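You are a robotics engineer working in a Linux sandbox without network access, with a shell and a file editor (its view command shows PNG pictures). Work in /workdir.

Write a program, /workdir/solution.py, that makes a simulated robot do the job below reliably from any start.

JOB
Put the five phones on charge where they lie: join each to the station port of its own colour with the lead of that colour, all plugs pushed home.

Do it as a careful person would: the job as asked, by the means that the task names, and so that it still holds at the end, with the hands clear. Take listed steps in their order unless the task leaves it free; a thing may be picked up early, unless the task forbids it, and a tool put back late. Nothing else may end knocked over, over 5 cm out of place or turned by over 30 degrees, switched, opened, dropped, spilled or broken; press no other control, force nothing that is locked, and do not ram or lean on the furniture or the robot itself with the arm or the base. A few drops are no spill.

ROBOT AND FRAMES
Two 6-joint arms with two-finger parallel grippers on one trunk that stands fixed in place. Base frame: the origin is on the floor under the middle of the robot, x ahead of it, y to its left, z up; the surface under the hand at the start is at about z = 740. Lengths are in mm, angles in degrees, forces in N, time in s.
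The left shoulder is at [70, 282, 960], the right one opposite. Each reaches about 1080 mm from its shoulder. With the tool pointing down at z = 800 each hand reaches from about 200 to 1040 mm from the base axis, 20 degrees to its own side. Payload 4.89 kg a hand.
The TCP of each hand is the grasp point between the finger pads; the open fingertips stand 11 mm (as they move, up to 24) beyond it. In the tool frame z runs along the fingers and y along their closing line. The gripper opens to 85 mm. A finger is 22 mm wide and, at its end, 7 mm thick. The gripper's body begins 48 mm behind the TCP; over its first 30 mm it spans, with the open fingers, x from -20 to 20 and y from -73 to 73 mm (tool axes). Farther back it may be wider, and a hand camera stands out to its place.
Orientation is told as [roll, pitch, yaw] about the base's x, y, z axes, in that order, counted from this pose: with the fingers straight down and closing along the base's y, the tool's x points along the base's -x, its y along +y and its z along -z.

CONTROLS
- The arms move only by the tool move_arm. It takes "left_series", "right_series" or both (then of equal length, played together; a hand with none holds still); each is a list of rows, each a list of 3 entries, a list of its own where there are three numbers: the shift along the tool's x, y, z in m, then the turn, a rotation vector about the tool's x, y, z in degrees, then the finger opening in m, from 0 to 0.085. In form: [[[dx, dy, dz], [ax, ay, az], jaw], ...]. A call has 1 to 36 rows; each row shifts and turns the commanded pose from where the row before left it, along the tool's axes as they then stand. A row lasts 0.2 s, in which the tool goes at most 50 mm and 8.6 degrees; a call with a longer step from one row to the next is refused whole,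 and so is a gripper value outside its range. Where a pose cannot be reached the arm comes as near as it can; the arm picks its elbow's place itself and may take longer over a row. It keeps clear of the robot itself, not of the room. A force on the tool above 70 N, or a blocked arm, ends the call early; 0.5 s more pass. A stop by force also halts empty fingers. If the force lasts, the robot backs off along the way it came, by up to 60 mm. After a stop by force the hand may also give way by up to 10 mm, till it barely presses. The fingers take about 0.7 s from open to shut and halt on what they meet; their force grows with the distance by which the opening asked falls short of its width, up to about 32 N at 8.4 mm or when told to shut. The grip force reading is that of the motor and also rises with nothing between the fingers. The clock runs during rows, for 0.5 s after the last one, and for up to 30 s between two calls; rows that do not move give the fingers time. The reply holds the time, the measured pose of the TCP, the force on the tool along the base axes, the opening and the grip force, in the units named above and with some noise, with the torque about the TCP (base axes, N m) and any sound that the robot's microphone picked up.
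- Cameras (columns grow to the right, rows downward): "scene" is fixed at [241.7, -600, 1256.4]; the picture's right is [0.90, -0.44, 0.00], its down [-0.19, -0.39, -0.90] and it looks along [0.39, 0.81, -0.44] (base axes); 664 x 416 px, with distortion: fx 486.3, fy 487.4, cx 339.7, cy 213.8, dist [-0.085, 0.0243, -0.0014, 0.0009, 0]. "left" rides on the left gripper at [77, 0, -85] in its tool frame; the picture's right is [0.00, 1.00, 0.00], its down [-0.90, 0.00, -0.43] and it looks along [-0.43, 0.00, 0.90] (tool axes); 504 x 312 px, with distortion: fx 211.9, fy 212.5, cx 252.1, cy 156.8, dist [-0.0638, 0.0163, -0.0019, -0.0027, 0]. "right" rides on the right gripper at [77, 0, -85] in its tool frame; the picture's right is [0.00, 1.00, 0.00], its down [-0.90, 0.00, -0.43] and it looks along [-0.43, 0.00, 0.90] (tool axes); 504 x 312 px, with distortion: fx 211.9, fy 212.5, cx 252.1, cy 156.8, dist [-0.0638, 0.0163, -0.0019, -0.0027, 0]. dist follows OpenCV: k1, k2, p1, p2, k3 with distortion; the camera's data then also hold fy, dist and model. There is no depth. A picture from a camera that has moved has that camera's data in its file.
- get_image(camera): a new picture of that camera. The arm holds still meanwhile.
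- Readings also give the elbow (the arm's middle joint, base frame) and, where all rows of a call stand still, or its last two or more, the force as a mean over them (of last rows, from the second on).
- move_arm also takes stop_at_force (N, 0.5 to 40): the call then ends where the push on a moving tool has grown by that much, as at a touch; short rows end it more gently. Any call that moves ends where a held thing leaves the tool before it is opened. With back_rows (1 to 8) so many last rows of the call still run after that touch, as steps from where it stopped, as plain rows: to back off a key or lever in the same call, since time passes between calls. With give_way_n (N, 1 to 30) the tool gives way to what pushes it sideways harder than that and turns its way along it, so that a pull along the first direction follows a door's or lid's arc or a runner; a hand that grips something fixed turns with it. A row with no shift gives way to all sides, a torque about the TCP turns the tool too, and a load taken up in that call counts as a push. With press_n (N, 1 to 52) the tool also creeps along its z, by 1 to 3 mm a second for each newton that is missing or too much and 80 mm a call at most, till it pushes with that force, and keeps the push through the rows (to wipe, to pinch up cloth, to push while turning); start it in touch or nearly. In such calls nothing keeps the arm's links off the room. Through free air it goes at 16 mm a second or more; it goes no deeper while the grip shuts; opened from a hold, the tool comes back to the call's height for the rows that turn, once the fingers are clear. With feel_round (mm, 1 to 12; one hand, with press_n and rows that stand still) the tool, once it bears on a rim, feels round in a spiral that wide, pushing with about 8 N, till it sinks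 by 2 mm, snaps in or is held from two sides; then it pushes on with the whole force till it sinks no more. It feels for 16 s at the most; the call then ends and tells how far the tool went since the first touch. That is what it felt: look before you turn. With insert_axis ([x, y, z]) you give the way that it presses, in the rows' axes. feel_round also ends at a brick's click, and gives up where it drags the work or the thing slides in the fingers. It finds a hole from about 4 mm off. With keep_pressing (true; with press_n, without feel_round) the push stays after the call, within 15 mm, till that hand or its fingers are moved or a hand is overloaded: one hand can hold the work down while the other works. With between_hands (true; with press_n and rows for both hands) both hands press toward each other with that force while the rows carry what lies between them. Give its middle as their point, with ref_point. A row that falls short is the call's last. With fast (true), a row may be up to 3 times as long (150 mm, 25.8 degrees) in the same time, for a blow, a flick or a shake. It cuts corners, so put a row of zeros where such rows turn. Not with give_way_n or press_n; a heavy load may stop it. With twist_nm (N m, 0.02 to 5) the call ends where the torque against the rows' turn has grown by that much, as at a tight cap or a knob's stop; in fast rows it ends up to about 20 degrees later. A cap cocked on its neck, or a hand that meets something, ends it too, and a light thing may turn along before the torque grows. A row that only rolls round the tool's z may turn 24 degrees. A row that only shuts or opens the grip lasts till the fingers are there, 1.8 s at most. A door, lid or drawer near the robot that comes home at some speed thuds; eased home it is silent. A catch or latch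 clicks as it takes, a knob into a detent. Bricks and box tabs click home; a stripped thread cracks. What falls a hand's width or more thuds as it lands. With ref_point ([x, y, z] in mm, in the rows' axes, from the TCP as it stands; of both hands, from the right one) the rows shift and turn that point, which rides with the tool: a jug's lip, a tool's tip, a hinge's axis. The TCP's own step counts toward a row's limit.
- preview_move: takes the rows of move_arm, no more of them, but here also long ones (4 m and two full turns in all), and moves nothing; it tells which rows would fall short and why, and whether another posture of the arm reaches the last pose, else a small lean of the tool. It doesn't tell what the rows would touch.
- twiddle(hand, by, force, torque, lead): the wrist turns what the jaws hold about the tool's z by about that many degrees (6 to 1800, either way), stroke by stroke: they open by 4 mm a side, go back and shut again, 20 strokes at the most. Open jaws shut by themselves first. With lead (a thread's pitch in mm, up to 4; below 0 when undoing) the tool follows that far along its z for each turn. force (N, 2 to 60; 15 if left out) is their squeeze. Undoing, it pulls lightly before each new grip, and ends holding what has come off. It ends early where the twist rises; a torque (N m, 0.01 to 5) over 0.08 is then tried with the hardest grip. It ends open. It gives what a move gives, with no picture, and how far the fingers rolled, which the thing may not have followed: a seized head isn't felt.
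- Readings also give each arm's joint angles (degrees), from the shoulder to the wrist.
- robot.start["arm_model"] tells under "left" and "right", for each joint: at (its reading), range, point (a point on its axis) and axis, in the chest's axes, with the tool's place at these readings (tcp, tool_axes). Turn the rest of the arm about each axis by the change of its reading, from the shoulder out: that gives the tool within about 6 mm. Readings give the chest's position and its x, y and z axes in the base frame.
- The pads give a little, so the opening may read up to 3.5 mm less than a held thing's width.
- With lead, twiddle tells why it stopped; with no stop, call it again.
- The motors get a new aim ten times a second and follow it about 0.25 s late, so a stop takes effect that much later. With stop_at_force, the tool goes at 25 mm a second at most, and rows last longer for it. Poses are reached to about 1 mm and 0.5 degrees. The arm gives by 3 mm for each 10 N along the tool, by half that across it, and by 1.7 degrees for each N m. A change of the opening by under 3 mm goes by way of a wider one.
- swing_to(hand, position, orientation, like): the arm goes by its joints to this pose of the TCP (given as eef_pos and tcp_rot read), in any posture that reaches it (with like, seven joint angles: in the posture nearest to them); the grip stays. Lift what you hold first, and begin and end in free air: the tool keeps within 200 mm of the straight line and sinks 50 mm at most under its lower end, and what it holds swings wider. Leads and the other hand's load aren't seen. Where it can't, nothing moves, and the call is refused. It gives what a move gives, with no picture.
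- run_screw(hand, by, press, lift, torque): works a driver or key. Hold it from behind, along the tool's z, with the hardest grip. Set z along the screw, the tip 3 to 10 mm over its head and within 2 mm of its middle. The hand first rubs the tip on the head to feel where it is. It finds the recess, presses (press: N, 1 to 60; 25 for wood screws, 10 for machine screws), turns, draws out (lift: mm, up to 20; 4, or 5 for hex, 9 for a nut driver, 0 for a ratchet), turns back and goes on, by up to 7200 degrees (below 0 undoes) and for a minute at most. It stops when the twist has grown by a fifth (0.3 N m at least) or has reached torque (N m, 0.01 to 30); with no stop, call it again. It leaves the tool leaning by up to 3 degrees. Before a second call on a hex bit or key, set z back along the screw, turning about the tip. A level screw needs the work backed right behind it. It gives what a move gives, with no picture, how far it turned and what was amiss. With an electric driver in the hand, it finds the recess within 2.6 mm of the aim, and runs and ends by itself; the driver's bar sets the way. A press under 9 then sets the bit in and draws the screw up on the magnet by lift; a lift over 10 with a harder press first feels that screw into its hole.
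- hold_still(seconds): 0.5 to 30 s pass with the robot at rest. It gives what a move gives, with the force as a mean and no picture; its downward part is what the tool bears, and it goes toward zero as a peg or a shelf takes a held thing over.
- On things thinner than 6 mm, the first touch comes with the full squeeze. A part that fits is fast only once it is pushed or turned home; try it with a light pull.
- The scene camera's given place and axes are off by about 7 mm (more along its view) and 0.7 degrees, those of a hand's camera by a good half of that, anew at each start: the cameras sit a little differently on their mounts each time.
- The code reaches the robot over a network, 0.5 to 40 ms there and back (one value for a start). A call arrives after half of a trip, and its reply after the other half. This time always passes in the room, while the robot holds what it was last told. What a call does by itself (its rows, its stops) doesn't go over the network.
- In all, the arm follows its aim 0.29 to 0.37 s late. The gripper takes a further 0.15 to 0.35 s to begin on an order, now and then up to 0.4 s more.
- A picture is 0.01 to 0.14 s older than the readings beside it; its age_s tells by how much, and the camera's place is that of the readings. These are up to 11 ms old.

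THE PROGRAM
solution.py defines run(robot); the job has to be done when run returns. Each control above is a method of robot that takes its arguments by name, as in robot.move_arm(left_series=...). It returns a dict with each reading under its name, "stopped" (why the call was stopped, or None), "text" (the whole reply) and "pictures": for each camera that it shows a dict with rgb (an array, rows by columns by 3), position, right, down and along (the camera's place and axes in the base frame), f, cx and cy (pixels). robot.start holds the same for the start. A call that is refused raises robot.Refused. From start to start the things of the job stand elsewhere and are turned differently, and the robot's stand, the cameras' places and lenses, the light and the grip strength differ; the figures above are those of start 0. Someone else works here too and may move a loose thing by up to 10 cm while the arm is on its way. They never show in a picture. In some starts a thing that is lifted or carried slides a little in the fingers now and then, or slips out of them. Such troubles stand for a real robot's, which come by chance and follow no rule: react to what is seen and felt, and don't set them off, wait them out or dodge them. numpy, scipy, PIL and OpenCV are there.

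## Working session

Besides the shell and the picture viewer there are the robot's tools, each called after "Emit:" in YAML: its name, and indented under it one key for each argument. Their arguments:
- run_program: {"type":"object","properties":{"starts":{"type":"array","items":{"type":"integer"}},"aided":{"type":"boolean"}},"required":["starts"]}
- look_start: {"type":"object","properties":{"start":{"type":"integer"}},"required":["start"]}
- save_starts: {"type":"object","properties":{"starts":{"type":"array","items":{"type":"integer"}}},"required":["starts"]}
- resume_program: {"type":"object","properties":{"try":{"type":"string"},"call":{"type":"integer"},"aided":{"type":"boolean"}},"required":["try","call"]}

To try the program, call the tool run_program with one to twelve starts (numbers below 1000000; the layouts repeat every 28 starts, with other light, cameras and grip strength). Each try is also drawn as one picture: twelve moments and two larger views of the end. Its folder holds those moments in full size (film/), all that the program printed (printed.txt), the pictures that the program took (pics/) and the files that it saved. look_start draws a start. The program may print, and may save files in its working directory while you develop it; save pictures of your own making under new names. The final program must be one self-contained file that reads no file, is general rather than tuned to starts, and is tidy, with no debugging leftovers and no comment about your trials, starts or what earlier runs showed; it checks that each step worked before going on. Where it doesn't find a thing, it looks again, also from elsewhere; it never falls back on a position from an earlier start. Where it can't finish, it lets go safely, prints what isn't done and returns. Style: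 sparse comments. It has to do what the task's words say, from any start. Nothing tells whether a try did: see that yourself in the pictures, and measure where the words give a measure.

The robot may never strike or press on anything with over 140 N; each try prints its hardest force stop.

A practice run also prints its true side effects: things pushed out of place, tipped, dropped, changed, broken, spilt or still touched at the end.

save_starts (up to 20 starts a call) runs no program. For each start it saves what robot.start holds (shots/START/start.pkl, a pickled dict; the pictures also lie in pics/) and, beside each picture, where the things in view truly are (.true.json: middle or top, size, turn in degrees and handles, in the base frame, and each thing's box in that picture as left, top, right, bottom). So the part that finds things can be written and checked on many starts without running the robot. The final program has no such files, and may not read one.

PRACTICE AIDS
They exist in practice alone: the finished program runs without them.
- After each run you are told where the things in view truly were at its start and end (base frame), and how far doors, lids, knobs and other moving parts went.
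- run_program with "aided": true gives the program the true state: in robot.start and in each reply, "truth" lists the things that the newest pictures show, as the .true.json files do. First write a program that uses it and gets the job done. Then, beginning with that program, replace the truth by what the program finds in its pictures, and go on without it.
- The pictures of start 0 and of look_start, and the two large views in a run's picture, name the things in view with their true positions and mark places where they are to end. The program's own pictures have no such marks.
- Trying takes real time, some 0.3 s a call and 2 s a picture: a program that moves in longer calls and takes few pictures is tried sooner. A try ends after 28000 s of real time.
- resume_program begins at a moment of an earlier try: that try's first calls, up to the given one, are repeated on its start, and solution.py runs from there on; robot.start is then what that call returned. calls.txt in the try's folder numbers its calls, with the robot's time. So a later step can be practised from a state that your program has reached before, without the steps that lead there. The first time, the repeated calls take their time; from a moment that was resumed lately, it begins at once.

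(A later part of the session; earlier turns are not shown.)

Emit:
run_program:
  starts: [3,27]

```text
start 3: the program ran to its end; ended at 1545 s after 810 calls; force stops 1, the hardest at 89 N; side effects: none; picture: runs/011_start3/film.png
truly, at the start (base frame, mm): red charging lead middle [686.0, 284.0, 742.0]; small red plug middle [753.0, 355.0, 744.0], turned -59.0 degrees; wide red plug middle [772.0, 306.0, 744.0], turned -59.0 degrees; green charging lead middle [675.0, 178.0, 742.0]; small green plug middle [757.0, 203.0, 744.0], turned -91.0 degrees; wide green plug middle [770.0, 172.0, 744.0], turned -83.0 degrees; yellow charging lead middle [692.0, 75.0, 742.0]; small yellow plug middle [786.0, 86.0, 744.0], turned -100.0 degrees; wide yellow plug middle [776.0, 33.0, 744.0], turned -100.0 degrees; orange charging lead middle [637.0, -55.0, 742.0]; small orange plug middle [723.0, -16.0, 744.0], turned -82.0 degrees; wide orange plug middle [730.0, -69.0, 744.0], turned -82.0 degrees; blue charging lead middle [674.0, -183.0, 742.0]; small blue plug middle [760.0, -147.0, 744.0], turned -84.0 degrees; wide blue plug middle [766.0, -201.0, 744.0], turned -84.0 degrees; red cased phone middle [888.0, 354.0, 809.0], turned -90.0 degrees
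truly, at the end (base frame, mm): red charging lead middle [614.0, 166.0, 744.0]; small red plug middle [534.0, 280.0, 744.0], turned 32.0 degrees; wide red plug middle [748.0, 167.0, 748.0], turned -78.0 degrees; green charging lead middle [401.0, 176.0, 744.0]; small green plug middle [434.0, 324.0, 747.0], turned -7.0 degrees; wide green plug middle [448.0, 28.0, 746.0], turned -162.0 degrees; yellow charging lead middle [607.0, 292.0, 744.0]; small yellow plug middle [524.0, 402.0, 744.0], turned 34.0 degrees; wide yellow plug middle [745.0, 291.0, 748.0], turned -84.0 degrees; orange charging lead middle [727.0, -110.0, 768.0]; small orange plug middle [798.0, -142.0, 809.0], turned -90.0 degrees; wide orange plug middle [807.0, -80.0, 772.0], turned -90.0 degrees; blue charging lead middle [726.0, -111.0, 772.0]; small blue plug middle [798.0, -18.0, 809.0], turned -90.0 degrees; wide blue plug middle [807.0, -204.0, 772.0], turned -90.0 degrees; orange cased phone middle [888.0, -142.0, 809.0], turned -90.0 degrees
N
gripped 12.8 short 0.3
  shot 173 right
in hand [ 0.71  0.82 -0.  ] 0.026509568736859546
  r 19 rows  -> [763.2 -18.2 859.4] [-0.1, -4.1, -0.1] F[ 0.2 -0.7  0.3] w12.8 t1525.4  stops so far: 1, the hardest at 89 N
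  r 3 rows  -> [771.6 -17.5 830.1] [-0.1, -4.0, -0.1] F[ 0.5 -0.5  1. ] w12.8 t1526.6  stops so far: 1, the hardest at 89 N
  r 7 rows  -> [783.7 -16.5 829.6] [-0.1, -4.0, -0.1] F[0.25 0.09 0.09] w12.8 t1528.7  stops so far: 1, the hardest at 89 N
  r 2 rows  -> [784.2 -18.7 830.4] [-0.1, -4.0, -0.1] F[ 0.  -0.3 -0.2] w12.8 t1529.7  stops so far: 1, the hardest at 89 N
  r 2 rows  -> [784.4 -17.9 830.1] [-0.1, -4.0, -0.1] F[-0.5 -0.8  0.1] w12.8 t1530.8  stops so far: 1, the hardest at 89 N
  r 7 rows {'press_n': 7} -> [789.  -18.  830.1] [-0.1, -3.7, 0.0] F[-3.82 -0.02  0.76] w12.8 t1532.8  stops so far: 1, the hardest at 89 N
    nose [ 2.76  0.   -0.18]
  r 8 rows {'press_n': 15} -> [794.4 -17.9 830.1] [-0.2, -3.3, -0.1] F[-9.45 -1.    1.03] w12.4 t1535.1  heard: snap | stops so far: 1, the hardest at 89 N
    nose [ 8.01  0.02 -0.34]
  r 8 rows {'press_n': 15} -> [794.5 -17.8 830.1] [-0.2, -3.1, 0.0] F[-14.7  -1.2   2.2] w12.4 t1537.3  stops so far: 1, the hardest at 89 N
    nose [ 8.03  0.16 -0.42]
  r 2 rows  -> [794.5 -17.9 830.2] [-0.2, -3.1, 0.0] F[ 0.01 -0.12 -0.09] w20.2 t1539.2  stops so far: 1, the hardest at 89 N
  r 3 rows  -> [796.5 -17.6 874.8] [0.2, -3.7, 0.0] F[0.2 0.9 0. ] w20.2 t1540.5  stops so far: 1, the hardest at 89 N
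  r 5 rows  -> [ 862.3 -173.6  872.1] [0.1, 10.4, 0.1] F[-0.1 -0.2  0.1] w84.8 t1542.1  stops so far: 1, the hardest at 89 N
  shot 174 right
    gap blue wide [1.13 0.4  0.  ] 1.00 0.061
    gap orange small [3.74 0.26 0.  ] 1.00 0.134
  r 4 rows  -> [859.6 -82.4 871.6] [0.1, 10.3, 0.1] F[ 0.  -0.4  0.3] w84.8 t1543.8  right hand out of reach, approached as far as the arm can: row 3 (row 3: joint 3 at its end (1 is at the shoulder); short by 32.0 mm and 0.0 degrees) | stops so far: 1, the hardest at 89 N
  shot 175 right
    gap orange wide [0.41 0.05 0.  ] 1.00 0.043
    gap blue small [ 5.29 -0.04  0.  ] 1.00 0.179
  r 13 rows  -> [857.  -82.8 891.1] [0.2, 10.0, 0.1] F[ 0.1  0.2 -0.2] w84.8 t1545.0  right hand out of reach, approached as far as the arm can: row 1 (row 1: joint 3 at its end (1 is at the shoulder); short by 20.0 mm and 0.0 degrees) | stops so far: 1, the hardest at 89 N
Not plugged in: wide red plug, small red plug, wide yellow plug, small yellow plug, wide green plug, small green plug

start 27: the program ran to its end; ended at 1103 s after 573 calls; force stops 0; side effects: none; picture: runs/011_start27/film.png
truly, at the start (base frame, mm): red charging lead middle [616.0, 390.0, 742.0]; small red plug middle [708.0, 369.0, 744.0], turned -119.0 degrees; wide red plug middle [680.0, 322.0, 744.0], turned -119.0 degrees; green charging lead middle [659.0, 247.0, 742.0]; small green plug middle [751.0, 264.0, 744.0], turned -96.0 degrees; wide green plug middle [745.0, 210.0, 744.0], turned -96.0 degrees; yellow charging lead middle [744.0, 238.0, 744.0]; small yellow plug middle [835.0, 223.0, 744.0], turned -113.0 degrees; wide yellow plug middle [814.0, 174.0, 744.0], turned -113.0 degrees; orange charging lead middle [663.0, 56.0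, 742.0]; small orange plug middle [755.0, 36.0, 744.0], turned -119.0 degrees; wide orange plug middle [728.0, -11.0, 744.0], turned -119.0 degrees; blue charging lead middle [690.0, -161.0, 742.0]; small blue plug middle [754.0, -93.0, 744.0], turned -60.0 degrees; wide blue plug middle [781.0, -140.0, 744.0], turned -60.0 degrees; purple phone body middle [763.0, -379.0, 754.0], turned -92.0 degrees
truly, at the end (base frame, mm): red charging lead middle [452.0, 225.0, 745.0]; wide red plug middle [498.0, 78.0, 746.0], turned -161.0 degrees; green charging lead middle [767.0, 126.0, 768.0]; small green plug middle [848.0, 156.0, 809.0], turned -90.0 degrees; wide green plug middle [857.0, 93.0, 772.0], turned -90.0 degrees; yellow charging lead middle [663.0, 335.0, 744.0]; wide yellow plug middle [800.0, 341.0, 748.0], turned -73.0 degrees; orange charging lead middle [776.0, -61.0, 767.0]; small orange plug middle [848.0, -92.0, 807.0], turned -91.0 degrees; wide orange plug middle [857.0, -30.0, 772.0], turned -90.0 degrees; blue charging lead middle [776.0, -62.0, 771.0]; small blue plug middle [848.0, 32.0, 809.0], turned -90.0 degrees; wide blue plug middle [857.0, -154.0, 772.0], turned -90.0 degrees; green cased phone middle [938.0, 156.0, 809.0], turned -90.0 degrees; orange cased phone middle [938.0, -92.0, 809.0], turned -90.0 degrees; blue cased phone middle [938.0, 32.0, 809.0], turned -90.0 degrees
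23 right
in hand [0.13 0.95 0.  ] 0.026430810772571697
  r 19 rows  -> [812.4  31.6 858.6] [0.0, -3.9, 0.1] F[0.3 0.  0. ] w12.8 t1081.2  
  r 3 rows  -> [821.9  31.  830.1] [0.0, -4.0, 0.1] F[ 0.6 -0.7  0.3] w12.8 t1082.5  
  r 6 rows  -> [834.4  31.4 830. ] [0.0, -4.0, 0.1] F[-0.06 -0.08  0.04] w12.8 t1084.3  
  r 7 rows {'press_n': 7} -> [838.8  31.7 830.1] [0.0, -3.7, 0.1] F[-3.46 -0.2   0.56] w12.8 t1086.3  
    nose [2.99 0.68 0.12]
  r 8 rows {'press_n': 15} -> [844.5  31.9 830.1] [-0.1, -3.4, 0.1] F[-9.29 -1.13  1.42] w12.5 t1088.6  heard: snap
    nose [ 8.58  0.84 -0.  ]
  r 8 rows {'press_n': 15} -> [844.6  32.  830.2] [-0.1, -3.3, 0.1] F[-14.32  -1.59   2.36] w12.5 t1090.8  
    nose [8.64 0.94 0.06]
  r 2 rows  -> [844.6  32.  830.2] [-0.1, -3.3, 0.1] F[-0.1   0.06 -0.14] w19.5 t1092.7  
  r 3 rows  -> [845.7  30.9 874.2] [-0.3, -3.8, 0.1] F[ 0.   0.8 -0.2] w19.5 t1093.9  
  r 5 rows  -> [877.6 -49.1 872.1] [0.0, 3.5, 0.1] F[ 0.6  0.6 -0.3] w85.1 t1095.8  right hand out of reach, approached as far as the arm can: row 3 (row 3: joint 3 at its end (1 is at the shoulder); short by 41.0 mm and 4.0 degrees)
  shot 124 right
    gap blue wide [3.39 0.04 0.  ] 0.99 0.150
    gap orange small [3.65 0.93 0.  ] 0.99 0.165
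  r 3 rows  -> [876.6 -47.7 872.2] [0.0, 3.5, 0.1] F[-0.2  0.1  0.2] w85.1 t1097.0  right hand out of reach, approached as far as the arm can: row 1 (row 1: joint 3 at its end (1 is at the shoulder); short by 32.0 mm and 3.0 degrees)
  shot 125 right
    gap orange wide [ 2.54 -0.32  0.  ] 1.00 0.139
    gap blue small [6.35 0.95 0.  ] 1.00 0.187
  r 13 rows  -> [875.2 -48.6 891.5] [0.6, 3.2, 0.1] F[ 0.8 -0.3  0.1] w85.1 t1098.2  right hand out of reach, approached as far as the arm can: row 1 (row 1: joint 3 at its end (1 is at the shoulder); short by 20.0 mm and 0.0 degrees)
  l 13 rows  -> [881.7 144.1 881.5] [-0.1, 9.7, -0.2] F[-0.4 -0.2 -0.1] w85.1 t1101.4  left hand out of reach, approached as far as the arm can: row 12 (row 12: joint 3 at its end (1 is at the shoulder); short by 36.0 mm and 1.0 degrees)
  shot 126 left
    gap green wide [ 2.17 -0.33  0.  ] 0.80 0.099
    gap green small [5.78 0.15 0.  ] 0.86 0.175
  l 12 rows  -> [880.4 144.4 892.6] [-0.1, 9.6, -0.2] F[-0.4 -0.1  0. ] w85.1 t1102.6  left hand out of reach, approached as far as the arm can: row 1 (row 1: joint 3 at its end (1 is at the shoulder); short by 24.0 mm and 0.0 degrees)
Not plugged in: wide red plug, small red plug, wide yellow plug, small yellow plug
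```

```bash
cd /workdir; ls -la runs/011_start3 runs/011_start27 | head -30; grep -E "===|heard|grasp|gripped|close|stopped|out of reach|LOST|blockers|gap|phone" runs/011_start3/printed.txt | sed 's/| stops so far.*//; s/stops so far.*//' | cut -c1-230 | head -120
```

```text
runs/011_start27:
total 25740
drwxr-xr-x  4 agent agent     4096 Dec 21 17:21 .
drwxr-xr-x 12 agent agent     4096 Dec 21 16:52 ..
-rw-r--r--  1 agent agent    12041 Jan  1  1970 calls.txt
drwxr-xr-x  2 agent agent     4096 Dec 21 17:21 film
-rw-r--r--  1 agent agent  1440886 Jan  1  1970 film.png
drwxr-xr-x  2 agent agent    12288 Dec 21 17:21 pics
-rw-r--r--  1 agent agent    59474 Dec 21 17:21 printed.txt
-rw-r--r--  1 agent agent 24752044 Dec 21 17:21 shots.pkl
-rw-r--r--  1 agent agent    60630 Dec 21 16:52 solution.py

runs/011_start3:
total 35472
drwxr-xr-x  4 agent agent     4096 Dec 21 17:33 .
drwxr-xr-x 12 agent agent     4096 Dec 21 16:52 ..
-rw-r--r--  1 agent agent    17291 Jan  1  1970 calls.txt
drwxr-xr-x  2 agent agent     4096 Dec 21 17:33 film
-rw-r--r--  1 agent agent  1413622 Jan  1  1970 film.png
drwxr-xr-x  2 agent agent    12288 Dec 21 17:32 pics
-rw-r--r--  1 agent agent    97839 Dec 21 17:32 printed.txt
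-rw-r--r--  1 agent agent 34694466 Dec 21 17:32 shots.pkl
-rw-r--r--  1 agent agent    60630 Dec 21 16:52 solution.py
phone ('yellow', 'small') [809.71 229.51 808.84] [809.4  229.69 808.84]
blockers {'yellow': {'red'}, 'red': {'green'}, 'green': {'yellow'}, 'orange': set(), 'blue': set()} covered ['green'] -> orange
=== start orange True 0 t 55
grasp <orange wide [729.8 -69.2 744.2] h8.6 p0.0 r0.0 m0.014> (10, 8.0, 4.5, False, True) 0.0
close <orange wide [729.7 -69.  744.1] h8.3 p-1.7 r0.1 m0.014>
gripped 16.3 short -0.3
  r 8 rows {'press_n': 15} -> [797.  -79.6 793.9] [-0.5, -9.4, -0.2] F[-8.86 -0.57  2.75] w16.3 t91.0  heard: snap
blockers {'yellow': {'red'}, 'red': {'green'}, 'green': {'yellow'}, 'blue': set()} covered ['green'] -> blue
=== start blue True 0 t 102
grasp <blue wide [ 765.4 -200.3  744.2] h6.3 p0.0 r0.0 m0.007> (10, 8.0, 4.5, False, True) 0.0
close <blue wide [ 765.4 -200.2  745.4] h6.3 p-0.1 r1.0 m0.014>
gripped 16.4 short -0.4
  r 8 rows {'press_n': 15} -> [ 797.3 -204.1  793.6] [0.1, -9.6, 0.2] F[-8.58 -0.41  0.98] w16.4 t138.1  heard: snap
blockers {'yellow': {'red'}, 'red': {'green'}, 'green': {'yellow'}} covered ['green'] -> yellow
=== start yellow False 0 t 150
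grasp <yellow wide [775.1  33.6 744.2] h-9.5 p0.0 r0.0 m0.011> (10, 8.0, 4.5, False, True) 0.0
close <yellow wide [775.   33.5 745.5] h-9.7 p-2.0 r-0.4 m0.011>
gripped 16.5 short -0.4
  l 3 rows {'stop_at_force': 3} -> [435.4 314.3 765.8] [0.0, -10.0, 89.8] F[0.1 0.2 0.5] w16.5 t178.5 stopped in row 3 (left hand): the force on the tool changed by as much as w 
blockers {'yellow': {'red'}, 'red': {'green'}, 'green': {'yellow'}} covered ['green'] -> red
=== start red False 0 t 185
grasp <red wide [772.  305.9 744.2] h31.5 p0.0 r0.0 m0.011> (10, 8.0, 4.5, False, True) 0.0
close <red wide [771.9 305.8 744.9] h31.4 p-2.7 r-0.4 m0.009>
gripped 16.3 short -0.2
  l 34 rows  -> [ 442.2 -268.8 1105.9] [-0.3, -9.8, 88.6] F[-0.3  0.3  0. ] w16.3 t208.6  left hand out of reach, approached as far as the arm can: row 31 (row 31: joint 3 at its end (1 is at the shoulder); short by 5.0 mm and 0.0
  l 17 rows  -> [ 440.8 -269.8 1093.7] [-0.3, -9.8, 88.6] F[-0.9 -0.1 -0.2] w16.3 t209.4  left hand out of reach, approached as far as the arm can: row 1 (row 1: the arm would meet the other arm; short by 7.0 mm and 0.0 degrees)
blockers {'yellow': set(), 'red': {'green'}, 'green': {'yellow'}} covered ['green'] -> yellow
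=== start yellow True 0 t 223
  l 13 rows  -> [756.9 -84.3 919.1] [-0.2, 10.8, 0.1] F[ 0.5 -0.6 -0.2] w84.6 t234.6  left hand out of reach, approached as far as the arm can: row 11 (row 11: joint 3 at its end (1 is at the shoulder); short by 34.0 mm and 0.0 de
grasp <yellow wide [436.2 322.  744.2] h107.9 p0.0 r0.0 m0.008> (10, 8.0, 4.5, False, True) 0.0
close <yellow wide [436.2 321.9 746.4] h107.6 p-11.2 r-0.2 m0.010>
gripped 16.5 short 0.1
  l 3 rows {'stop_at_force': 3} -> [734.3 291.9 767.1] [-0.1, -9.8, -0.2] F[-0.2  1.1  0.2] w16.5 t278.8 stopped in row 3 (left hand): the force on the tool changed by as much as w 
blockers {'yellow': set(), 'red': {'green', 'yellow'}, 'green': set()} covered ['green'] -> yellow
=== start yellow True 0 t 284
grasp <yellow wide [747.2 291.1 744.2] h9.6 p0.0 r0.0 m0.009> (10, 8.0, 4.5, False, True) 0.0
close <yellow wide [747.2 291.1 746.9] h9.2 p-10.9 r-0.8 m0.014>
gripped 16.3 short -0.2
  l 3 rows {'stop_at_force': 3} -> [733.8 292.1 766.9] [-0.2, -10.3, 0.0] F[-0.1  0.   1. ] w16.3 t309.7 stopped in row 3 (left hand): the force on the tool changed by as much as w 
blockers {'yellow': set(), 'red': {'green', 'yellow'}, 'green': set()} covered ['green'] -> yellow
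=== start yellow True 0 t 315
grasp <yellow wide [745.8 291.6 744.2] h5.7 p0.0 r0.0 m0.010> (10, 8.0, 4.5, False, True) 0.0
close <yellow wide [745.8 291.6 747.5] h5.4 p-12.6 r-0.7 m0.012>
gripped 16.6 short 0.5
  l 3 rows {'stop_at_force': 3} -> [732.1 292.1 768.3] [0.1, -10.4, -0.3] F[-0.5  0.9  0.5] w16.6 t340.7 stopped in row 3 (left hand): the force on the tool changed by as much as w 
blockers {'yellow': set(), 'red': {'green', 'yellow'}, 'green': set()} covered ['green'] -> yellow
=== start yellow True 0 t 346
grasp <yellow wide [745.7 291.6 744.2] h6.3 p0.0 r0.0 m0.009> (10, 8.0, 4.5, False, True) 0.0
close <yellow wide [745.7 291.4 747.4] h5.5 p-12.0 r-5.8 m0.018>
gripped 16.6 short -0.3
blockers {'yellow': set(), 'red': {'green', 'yellow'}, 'green': set()} covered ['green'] -> yellow
=== start yellow True 0 t 378
grasp <yellow wide [746.8 291.5 744.2] h8.6 p0.0 r0.0 m0.010> (10, 8.0, 4.5, False, True) 0.0
close <yellow wide [746.7 291.6 748.3] h8.3 p-14.6 r-0.3 m0.016>
gripped 16.3 short -0.8
  l 3 rows {'stop_at_force': 3} -> [733.2 292.1 767.8] [-0.1, -10.1, -0.2] F[ 0.1 -0.2  0.2] w16.3 t403.7 stopped in row 3 (left hand): the force on the tool changed by as much as w 
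blockers {'yellow': set(), 'red': {'green', 'yellow'}, 'green': set()} covered ['green'] -> yellow
=== start yellow True 0 t 409
grasp <yellow wide [745.6 291.3 744.2] h8.0 p0.0 r0.0 m0.011> (10, 8.0, 4.5, False, True) 0.0
close <yellow wide [745.7 291.4 747.7] h7.8 p-16.3 r-0.8 m0.013>
gripped 16.4 short -1.0
blockers {'yellow': set(), 'red': {'green', 'yellow'}, 'green': set()} covered ['green'] -> yellow
=== start yellow True 0 t 439
grasp <yellow wide [746.2 290.5 744.2] h6.5 p0.0 r0.0 m0.008> (10, 8.0, 4.5, False, True) 0.0
close <yellow wide [746.2 290.4 748.1] h6.1 p-15.7 r-0.9 m0.014>
gripped 16.4 short 0.2
  l 3 rows {'stop_at_force': 3} -> [735.  291.2 768.6] [0.0, -10.1, 0.0] F[-1.1  0.3  0.8] w16.4 t465.2 stopped in row 3 (left hand): the force on the tool changed by as much as w 
blockers {'yellow': set(), 'red': {'green', 'yellow'}, 'green': set()} covered ['green'] -> yellow
=== start yellow True 0 t 471
grasp <yellow wide [745.6 290.8 744.2] h6.6 p0.0 r0.0 m0.009> (10, 8.0, 4.5, False, True) 0.0
close <yellow wide [745.7 290.7 748.3] h6.0 p-15.3 r-0.6 m0.016>
gripped 16.5 short -0.3
  l 3 rows {'stop_at_force': 3} -> [733.5 292.5 768.3] [0.0, -9.8, -0.1] F[-1.  -0.9  0.6] w16.5 t497.5 stopped in row 3 (left hand): the force on the tool changed by as much as w 
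blockers {'yellow': set(), 'red': {'green', 'yellow'}, 'green': set()} covered ['green'] -> yellow
=== start yellow True 0 t 503
grasp <yellow wide [746.2 291.9 744.2] h7.7 p0.0 r0.0 m0.010> (10, 8.0, 4.5, False, True) 0.0
close <yellow wide [746.2 291.9 747.8] h7.3 p-14.7 r-0.5 m0.014>
gripped 16.3 short 0.7
  l 3 rows {'stop_at_force': 3} -> [732.7 291.4 769. ] [-0.2, -10.1, 0.1] F[-0.2 -0.4  0.7] w16.3 t528.6 stopped in row 3 (left hand): the force on the tool changed by as much as w 
blockers {'yellow': set(), 'red': {'green', 'yellow'}, 'green': set()} covered ['green'] -> yellow
=== start yellow True 0 t 534
grasp <yellow wide [745.4 290.4 744.2] h6.6 p0.0 r0.0 m0.010> (10, 8.0, 4.5, False, True) 0.0
close <yellow wide [745.4 290.5 747.4] h6.3 p-15.9 r-1.0 m0.016>
gripped 16.4 short 0.3
  l 3 rows {'stop_at_force': 3} -> [734.1 291.6 768.5] [0.0, -10.2, -0.4] F[0.1 0.2 0.3] w16.4 t559.8 stopped in row 3 (left hand): the force on the tool changed by as much as w 
blockers {'yellow': set(), 'red': {'green', 'yellow'}, 'green': set()} covered ['green'] -> yellow
=== start yellow True 0 t 565
grasp <yellow wide [746.1 290.6 744.2] h6.7 p0.0 r0.0 m0.008> (10, 8.0, 4.5, False, True) 0.0
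close <yellow wide [746.1 290.7 747.5] h6.5 p-15.6 r-0.4 m0.014>
gripped 16.2 short 0.4
  l 3 rows {'stop_at_force': 3} -> [733.7 292.3 768.4] [0.1, -9.9, 0.1] F[0.  0.  0.4] w16.2 t590.5 stopped in row 3 (left hand): the force on the tool changed by as much as w 
blockers {'red': {'green'}, 'green': set()} covered ['green'] -> green
=== start green True 0 t 596
grasp <green wide [769.1 172.3 744.2] h6.9 p0.0 r0.0 m0.027> (10, 8.0, 4.5, False, True) 0.0
close <green wide [769.1 172.3 745.1] h6.9 p-2.6 r-2.4 m0.022>
gripped 16.5 short 0.6
  l 8 rows {'press_n': 15} -> [797.   43.5 794.5] [0.0, -9.5, 0.2] F[-8.29  0.39  0.62] w16.5 t627.1  heard: snap
blockers {'red': set()} covered [] -> red
=== start red True 0 t 635
grasp <red wide [437.  -29.4 744.2] h109.9 p0.0 r0.0 m0.010> (10, 8.0, 4.5, False, True) 0.0
close <red wide [437.2 -29.5 746.5] h109.7 p-8.7 r-0.9 m0.011>
gripped 16.3 short 0.4
  l 19 rows  -> [ 462.2 -256.4 1037.5] [-0.4, -5.7, 110.0] F[-4.2  4.7  7.8] w16.3 t652.2 stopped in row 17 (left hand): the force on the tool passed its limit at 89 left hand out of reach, approached as far as the arm can: row 16
  l 3 rows {'stop_at_force': 3} -> [733.3 168.9 767.6] [-0.2, -10.0, 0.0] F[0.2 0.5 0.3] w16.3 t665.5 stopped in row 3 (left hand): the force on the tool changed by as much as w 
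blockers {'red': set()} covered [] -> red
=== start red True 0 t 670
grasp <red wide [749.8 169.2 744.2] h11.9 p0.0 r0.0 m0.009> (10, 8.0, 4.5, False, True) 0.0
close <red wide [749.9 169.  747. ] h11.5 p-11.0 r-3.3 m0.015>
gripped 16.4 short 0.2
  l 3 rows {'stop_at_force': 3} -> [730.8 167.1 767.7] [-0.2, -10.1, -0.3] F[0.4 0.6 0. ] w16.4 t696.4 stopped in row 3 (left hand): the force on the tool changed by as much as w 
blockers {'red': set()} covered [] -> red
=== start red True 0 t 701
grasp <red wide [748.9 167.  744.2] h13.8 p0.0 r0.0 m0.010> (10, 8.0, 4.5, False, True) 0.0
close <red wide [749.  166.9 747.8] h13.6 p-15.0 r-0.6 m0.013>
gripped 16.1 short -0.3
  l 3 rows {'stop_at_force': 3} -> [735.5 168.2 768.1] [-0.1, -10.2, -0.1] F[0.3 0.  0.7] w16.1 t726.6 stopped in row 3 (left hand): the force on the tool changed by as much as w 
blockers {'red': set()} covered [] -> red
=== start red True 0 t 731
grasp <red wide [749.6 166.9 744.2] h13.6 p0.0 r0.0 m0.011> (10, 8.0, 4.5, False, True) 0.0
close <red wide [749.5 167.1 747.6] h13.4 p-16.3 r-0.1 m0.016>
```

View /workdir/runs/011_start3/film.png

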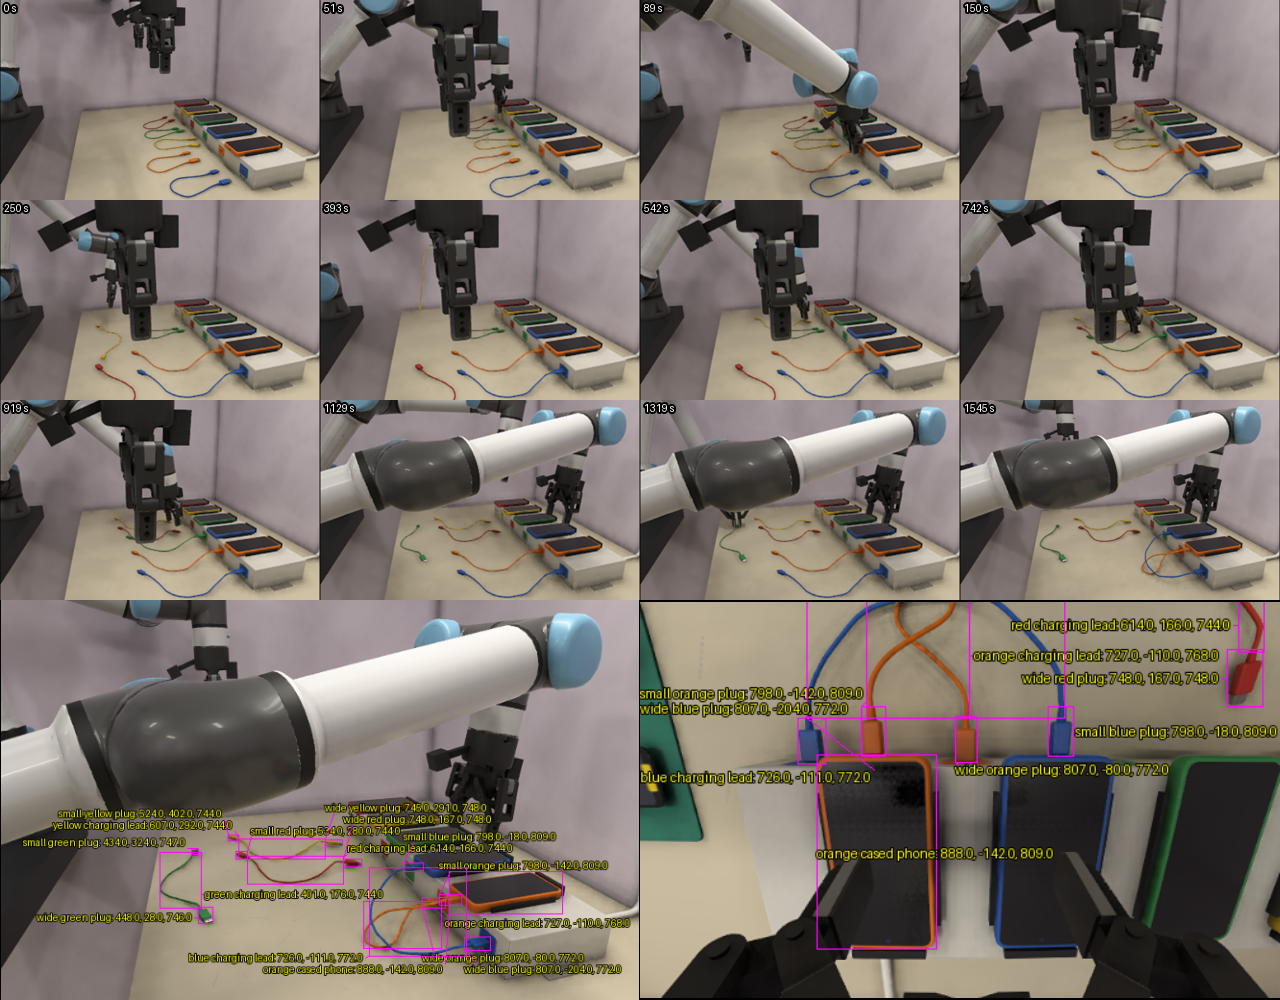

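```bash
cd /workdir; f(){ grep -E "===|heard|grasp|gripped|close|stopped|out of reach|LOST|blockers|gap|phone" $1 | sed 's/| stops so far.*//; s/stops so far.*//; s/hand out of reach, approached as far as the arm can//; s/the force on the tool changed.*//' | cut -c1-200; }; f runs/011_start3/printed.txt | awk '/=== finish/{p=1} p' | head -70; echo; f runs/011_start27/printed.txt | grep -v "stop_at_force': 3" | head -60;  f runs/011_start27/printed.txt | awk '/=== finish/{p=1} p' | head -40
```

```text
=== finish ('green', 'small') 0 t 971
phone ('green', 'small') [809.52 105.99 808.84] [809.98 106.11 808.84]
grasp <green small [555.3 168.3 744.2] h125.4 p0.0 r0.0 m0.013> (42, -8, 2.5, False, False) 20.25
=== finish ('green', 'small') 1 t 976
phone ('green', 'small') [809.52 105.99 808.84] [809.57 106.1  808.84]
grasp <green small [555.4 168.1 744.2] h125.3 p0.0 r0.0 m0.015> (42, -8, 2.5, False, False) 19.25
gripped 16.3 short -0.2
  l 12 rows  -> [759.2  43.6 791.5] [0.0, -10.1, 0.0] F[-0.2 -0.7 -0.7] w16.3 t995.3  heard: pop 
  l 3 rows {'stop_at_force': 3} -> [732.2  44.2 766.5] [0.1, -9.8, -0.1] F[-0.4  0.8  0.9] w16.3 t1009.4 stopped in row 3 (left hand): 
    gap blue wide [0.6  0.13 0.  ] 1.00 0.018
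  r 4 rows  -> [860.8 -88.6 877.2] [1.0, 10.7, 0.1] F[-0.7 -0.1  0.3] w85.3 t1019.8  right : row 3 (row 3: joint 3 at its end (1 is at the shoulder); short by 10.0 mm and 1.0 degrees) 
    gap orange wide [0.34 0.08 0.  ] 1.00 0.046
  r 13 rows  -> [859.2 -91.4 888.8] [1.1, 10.6, 0.1] F[-0.4 -0.1  0.6] w85.3 t1020.8  right : row 1 (row 1: joint 3 at its end (1 is at the shoulder); short by 25.0 mm and 0.0 degrees) 
blockers {'green': set()} covered ['green'] -> green
=== start green True 2 t 1024
grasp <green small [532.1 151.7 744.2] h121.9 p0.0 r0.0 m0.012> (4, 3.5, 4.5, False, True) 0.0
close <green small [532.2 151.7 745. ] h122.1 p-1.8 r0.3 m0.014>
gripped 12.0 short -0.2
blockers {'green': set()} covered [] -> green
=== start green True 2 t 1059
grasp <green small [434.5 324.1 744.2] h85.2 p0.0 r0.0 m0.010> (4, 3.5, 4.5, False, True) 0.0
close <green small [434.6 324.1 744.4] h85.1 p0.2 r-0.4 m0.016>
gripped 12.6 short -0.3
blockers {'green': set()} covered [] -> green
=== start green True 2 t 1094
grasp <green small [434.8 323.3 744.2] h84.1 p0.0 r0.0 m0.012> (4, 3.5, 4.5, False, True) 0.0
close <green small [434.9 323.6 744.8] h84.0 p0.4 r-0.1 m0.020>
gripped 12.4 short -0.5
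blockers {'green': set()} covered [] -> green
=== start green True 2 t 1129
grasp <green small [435.8 323.4 744.2] h83.6 p0.0 r0.0 m0.008> (4, 3.5, 4.5, False, True) 0.0
close <green small [436.  323.4 744.9] h83.3 p-1.5 r-2.0 m0.019>
gripped 12.6 short -0.0
  l 3 rows {'stop_at_force': 3} -> [435.3 318.9 765.5] [0.1, -4.1, 89.9] F[-0.4 -0.3 -0.7] w12.6 t1158.0 stopped in row 3 (left hand): 
blockers {'green': set()} covered [] -> green
=== start green True 2 t 1165
grasp <green small [434.9 323.2 744.2] h83.6 p0.0 r0.0 m0.013> (4, 3.5, 4.5, False, True) 0.0
close <green small [434.9 323.2 745.4] h83.8 p-1.4 r0.8 m0.020>
gripped 12.4 short 0.2
blockers {'green': set()} covered [] -> green
=== start green True 2 t 1199
grasp <green small [435.2 323.3 744.2] h83.4 p0.0 r0.0 m0.009> (4, 3.5, 4.5, False, True) 0.0
close <green small [435.3 323.4 745.1] h83.4 p-0.6 r0.3 m0.025>
gripped 12.6 short -0.2
  l 3 rows {'stop_at_force': 3} -> [436.  318.2 765.2] [0.0, -4.5, 90.1] F[ 0.2 -0.3 -0.3] w12.6 t1227.7 stopped in row 3 (left hand): 
blockers {'green': set()} covered [] -> green
=== start green True 2 t 1234
grasp <green small [435.5 323.6 744.2] h83.7 p0.0 r0.0 m0.009> (4, 3.5, 4.5, False, True) 0.0
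close <green small [435.6 323.6 745.4] h83.8 p-6.7 r-0.2 m0.023>
gripped 12.2 short -0.0
  l 3 rows {'stop_at_force': 3} -> [435.2 317.9 765.6] [-0.2, -4.0, 90.1] F[-0.3 -0.1 -0.5] w12.2 t1263.8 stopped in row 3 (left hand): 
blockers {'green': set()} covered [] -> green
=== start green True 2 t 1271
grasp <green small [434.7 325.  744.2] h82.8 p0.0 r0.0 m0.011> (4, 3.5, 4.5, False, True) 0.0
close <green small [434.8 325.  745.2] h82.8 p-0.7 r0.3 m0.025>
gripped 12.4 short -0.5
blockers {'green': set()} covered [] -> green
=== start green True 2 t 1306
grasp <green small [434.4 323.1 744.2] h82.4 p0.0 r0.0 m0.011> (4, 3.5, 4.5, False, True) 0.0
close <green small [434.3 323.1 746.3] h82.5 p-7.3 r-0.5 m0.025>
gripped 12.5 short 0.6
  l 3 rows {'stop_at_force': 3} -> [434.2 319.8 766.4] [0.1, -3.9, 90.0] F[-0.5  0.3 -0.6] w12.5 t1334.3 stopped in row 3 (left hand): 
=== finish ('orange', 'small') 0 t 1337
phone ('orange', 'small') [ 809.74 -141.55  808.54] [ 809.88 -141.61  808.54]
grasp <orange small [558.3  35.3 744.2] h126.2 p0.0 r0.0 m0.012> (4, 3.5, 4.5, False, True) 0.0
close <orange small [558.1  34.8 746.6] h126.0 p-4.6 r-0.6 m0.021>
  r 4 rows {'stop_at_force': 4} -> [563.   30.1 764.9] [0.2, -4.0, 126.2] F[0.7 0.2 0.2] w21.1 t1355.1 stopped in row 4 (right hand): 
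gripped 12.4 short -0.5
=== finish ('orange', 'small') 0 t 1366
phone ('orange', 'small') [ 809.74 -141.55  808.54] [ 810.15 -141.54  808.54]

phone ('green', 'small') [859.62 156.04 808.93] [859.09 156.2  808.93]
blockers {'yellow': {'red'}, 'red': {'yellow', 'green'}, 'green': {'orange'}, 'orange': set(), 'blue': set()} covered ['red', 'green'] -> orange
=== start orange True 0 t 57
grasp <orange wide [727.6 -10.4 744.2] h-29.1 p0.0 r0.0 m0.013> (10, 8.0, 4.5, False, True) 0.0
close <orange wide [727.5 -10.5 745.1] h-29.4 p-2.4 r-0.6 m0.013>
gripped 16.5 short -0.4
  l 8 rows {'press_n': 15} -> [845.1 -30.5 793.1] [0.3, -9.7, 0.0] F[-8.87  1.52  0.47] w16.5 t88.3  heard: snap
blockers {'yellow': {'red'}, 'red': {'yellow', 'green'}, 'green': set(), 'blue': set()} covered ['red', 'green'] -> blue
=== start blue True 0 t 96
grasp <blue wide [ 780.3 -140.1  744.2] h30.0 p0.0 r0.0 m0.007> (10, 8.0, 4.5, False, True) 0.0
close <blue wide [ 780.2 -139.9  744. ] h30.1 p-1.9 r-0.0 m0.011>
gripped 16.4 short -0.5
  r 8 rows {'press_n': 15} -> [ 847.  -154.4  793.6] [0.0, -9.5, -0.1] F[-8.55 -0.39  0.97] w16.4 t131.9  heard: snap
blockers {'yellow': {'red'}, 'red': {'yellow', 'green'}, 'green': set()} covered ['red', 'green'] -> yellow
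=== start yellow False 0 t 143
grasp <yellow wide [812.8 174.7 744.2] h-22.5 p0.0 r0.0 m0.015> (10, 8.0, 4.5, False, True) 0.0
close <yellow wide [812.8 174.7 745.7] h-22.9 p-1.7 r-1.2 m0.014>
gripped 16.3 short -0.5
blockers {'yellow': {'red'}, 'red': {'green'}, 'green': set()} covered ['red', 'green'] -> green
=== start green True 0 t 177
grasp <green wide [744.5 210.8 744.2] h-5.6 p0.0 r0.0 m0.025> (10, 8.0, 4.5, False, True) 0.0
close <green wide [744.6 210.7 745.4] h-5.8 p-3.3 r0.9 m0.027>
gripped 16.7 short -0.4
  l 8 rows {'press_n': 15} -> [846.7  93.3 794.1] [0.2, -9.5, -0.1] F[-12.72   4.44   3.21] w16.7 t209.4  heard: snap
blockers {'yellow': {'red'}, 'red': set()} covered ['red'] -> red
=== start red True 0 t 214
grasp <red wide [680.  322.6 744.2] h-29.3 p0.0 r0.0 m0.011> (10, 8.0, 4.5, False, True) 0.0
close <red wide [679.9 322.6 745. ] h-29.6 p-3.6 r-1.0 m0.011>
gripped 16.3 short -0.5
  l 8 rows {'press_n': 15} -> [847.2 217.6 793.6] [-0.1, -10.0, 0.0] F[-8.63  0.77  1.23] w16.3 t246.3  heard: snap
blockers {'yellow': set()} covered [] -> yellow
=== start yellow True 0 t 254
grasp <yellow wide [486.4 374.  744.2] h109.0 p0.0 r0.0 m0.007> (10, 8.0, 4.5, False, True) 0.0
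close <yellow wide [486.2 373.9 745.4] h109.1 p-9.3 r0.7 m0.013>
gripped 16.4 short -0.6
blockers {'yellow': set()} covered [] -> yellow
=== start yellow True 0 t 291
grasp <yellow wide [799.9 340.7 744.2] h13.2 p0.0 r0.0 m0.008> (10, 8.0, 4.5, False, True) 0.0
close <yellow wide [799.8 340.6 746.5] h12.9 p-9.1 r-0.8 m0.010>
gripped 16.4 short 0.3
blockers {'yellow': set()} covered [] -> yellow
=== start yellow True 0 t 321
grasp <yellow wide [799.3 341.1 744.2] h14.1 p0.0 r0.0 m0.008> (10, 8.0, 4.5, False, True) 0.0
close <yellow wide [799.3 341.1 747.1] h13.7 p-10.5 r-0.7 m0.011>
gripped 16.4 short -0.3
blockers {'yellow': set()} covered [] -> yellow
=== start yellow True 0 t 352
grasp <yellow wide [798.9 341.5 744.2] h13.0 p0.0 r0.0 m0.008> (10, 8.0, 4.5, False, True) 0.0
close <yellow wide [799.  341.4 746.7] h12.6 p-11.6 r-0.5 m0.011>
gripped 16.1 short -0.1
blockers {'yellow': set()} covered [] -> yellow
=== start yellow True 0 t 383
grasp <yellow wide [799.4 341.  744.2] h14.6 p0.0 r0.0 m0.008> (10, 8.0, 4.5, False, True) 0.0
close <yellow wide [799.3 341.1 746.6] h14.4 p-12.6 r-0.4 m0.013>
gripped 16.3 short -0.1
blockers {'yellow': set()} covered [] -> yellow
=== start yellow True 0 t 414
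grasp <yellow wide [798.6 340.4 744.2] h14.5 p0.0 r0.0 m0.008> (10, 8.0, 4.5, False, True) 0.0
close <yellow wide [798.6 340.5 747.4] h13.9 p-14.7 r-0.2 m0.014>
gripped 16.5 short -0.6
=== finish ('red', 'small') 0 t 596
phone ('red', 'small') [859.74 404.14 808.87] [860.24 403.95 808.87]
grasp <red small [602.5 346.1 744.2] h128.0 p0.0 r0.0 m0.011> (42, -8, 2.5, False, False) 34.25
=== finish ('red', 'small') 1 t 601
phone ('red', 'small') [859.74 404.14 808.87] [859.56 403.99 808.87]
grasp <red small [602.3 346.1 744.2] h127.5 p0.0 r0.0 m0.009> (42, -8, 2.5, False, False) 33.75
gripped 16.3 short -0.5
  l 12 rows  -> [809.7 218.3 791.8] [0.0, -9.8, -0.1] F[-0.7 -0.6 -0.6] w16.3 t620.4  heard: pop
  r 13 rows  -> [ 887.8 -166.3  877.9] [0.0, 10.0, 0.1] F[-0.4  0.4 -0.3] w84.8 t642.6  right : row 12 (row 12: joint 3 at its end (1 is at the shoulder); short by 26.0 mm and 1.0 degrees)
    gap blue wide [1.95 0.01 0.  ] 1.00 0.092
  r 5 rows  -> [ 887.7 -161.2  877.8] [0.1, 9.9, 0.1] F[ 0.2 -0.4 -0.5] w84.8 t643.6  right : row 1 (row 1: joint 3 at its end (1 is at the shoulder); short by 29.0 mm and 0.0 degrees)
    gap orange wide [ 1.89 -0.44  0.  ] 1.00 0.123
  r 12 rows  -> [ 886.  -161.   890.2] [0.1, 9.6, 0.1] F[ 0.6 -0.4  0.3] w84.8 t644.6  right : row 1 (row 1: joint 3 at its end (1 is at the shoulder); short by 25.0 mm and 0.0 degrees)
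  l 13 rows  -> [872.7 119.5 885.5] [0.1, 9.6, -0.2] F[-0.1 -1.  -0.6] w85.2 t647.9  left : row 12 (row 12: joint 3 at its end (1 is at the shoulder); short by 45.0 mm and 1.0 degrees)
    gap green wide [ 2.38 -0.16  0.  ] 0.75 0.132
blockers {'red': set()} covered [] -> red
=== start red True 2 t 650
grasp <red small [594.  340.2 744.2] h113.4 p0.0 r0.0 m0.008> (42, -8, 2.5, False, False) 3.5
close <red small [593.7 340.1 744.1] h113.5 p-0.1 r2.1 m0.025>
gripped 12.9 short 0.1
  l 17 rows  -> [ 750.9  218.5 1088.7] [0.2, -42.0, 113.0] F[0.  0.1 0.1] w12.4 t669.5  left : row 17 (row 17: joint 3 at its end (1 is at the shoulder); short by 22.0 mm and 0.0 degrees)
  l 3 rows {'stop_at_force': 3} -> [485.5 368.5 766.9] [0.2, -42.1, 89.8] F[-0.6 -0.5  1.1] w12.4 t680.1 stopped in row 3 (left hand): 
blockers {'red': set()} covered [] -> red
=== start red True 2 t 687
grasp <red small [485.1 373.8 744.2] h82.7 p0.0 r0.0 m0.013> (4, 3.5, 4.5, False, True) 0.0
close <red small [484.6 373.8 744.4] h82.6 p-3.1 r1.3 m0.025>
gripped 13.0 short 0.3
blockers {'red': set()} covered [] -> red
=== start red True 2 t 722
grasp <red small [484.5 373.7 744.2] h84.6 p0.0 r0.0 m0.011> (4, 3.5, 4.5, False, True) 0.0
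close <red small [484.4 373.7 744.3] h84.3 p-1.9 r-5.7 m0.017>
gripped 12.5 short -0.2
blockers {'red': set()} covered [] -> red
=== start red True 2 t 756
grasp <red small [485.1 374.5 744.2] h84.3 p0.0 r0.0 m0.010> (4, 3.5, 4.5, False, True) 0.0
close <red small [485.  374.6 744. ] h84.1 p-2.2 r-5.6 m0.020>
gripped 12.4 short 0.1
  l 3 rows {'stop_at_force': 3} -> [485.3 367.9 766.9] [0.0, -3.8, 90.0] F[-0.2 -0.4  0. ] w12.4 t785.6 stopped in row 3 (left hand): 
blockers {'red': set()} covered [] -> red
=== start red True 2 t 792
```

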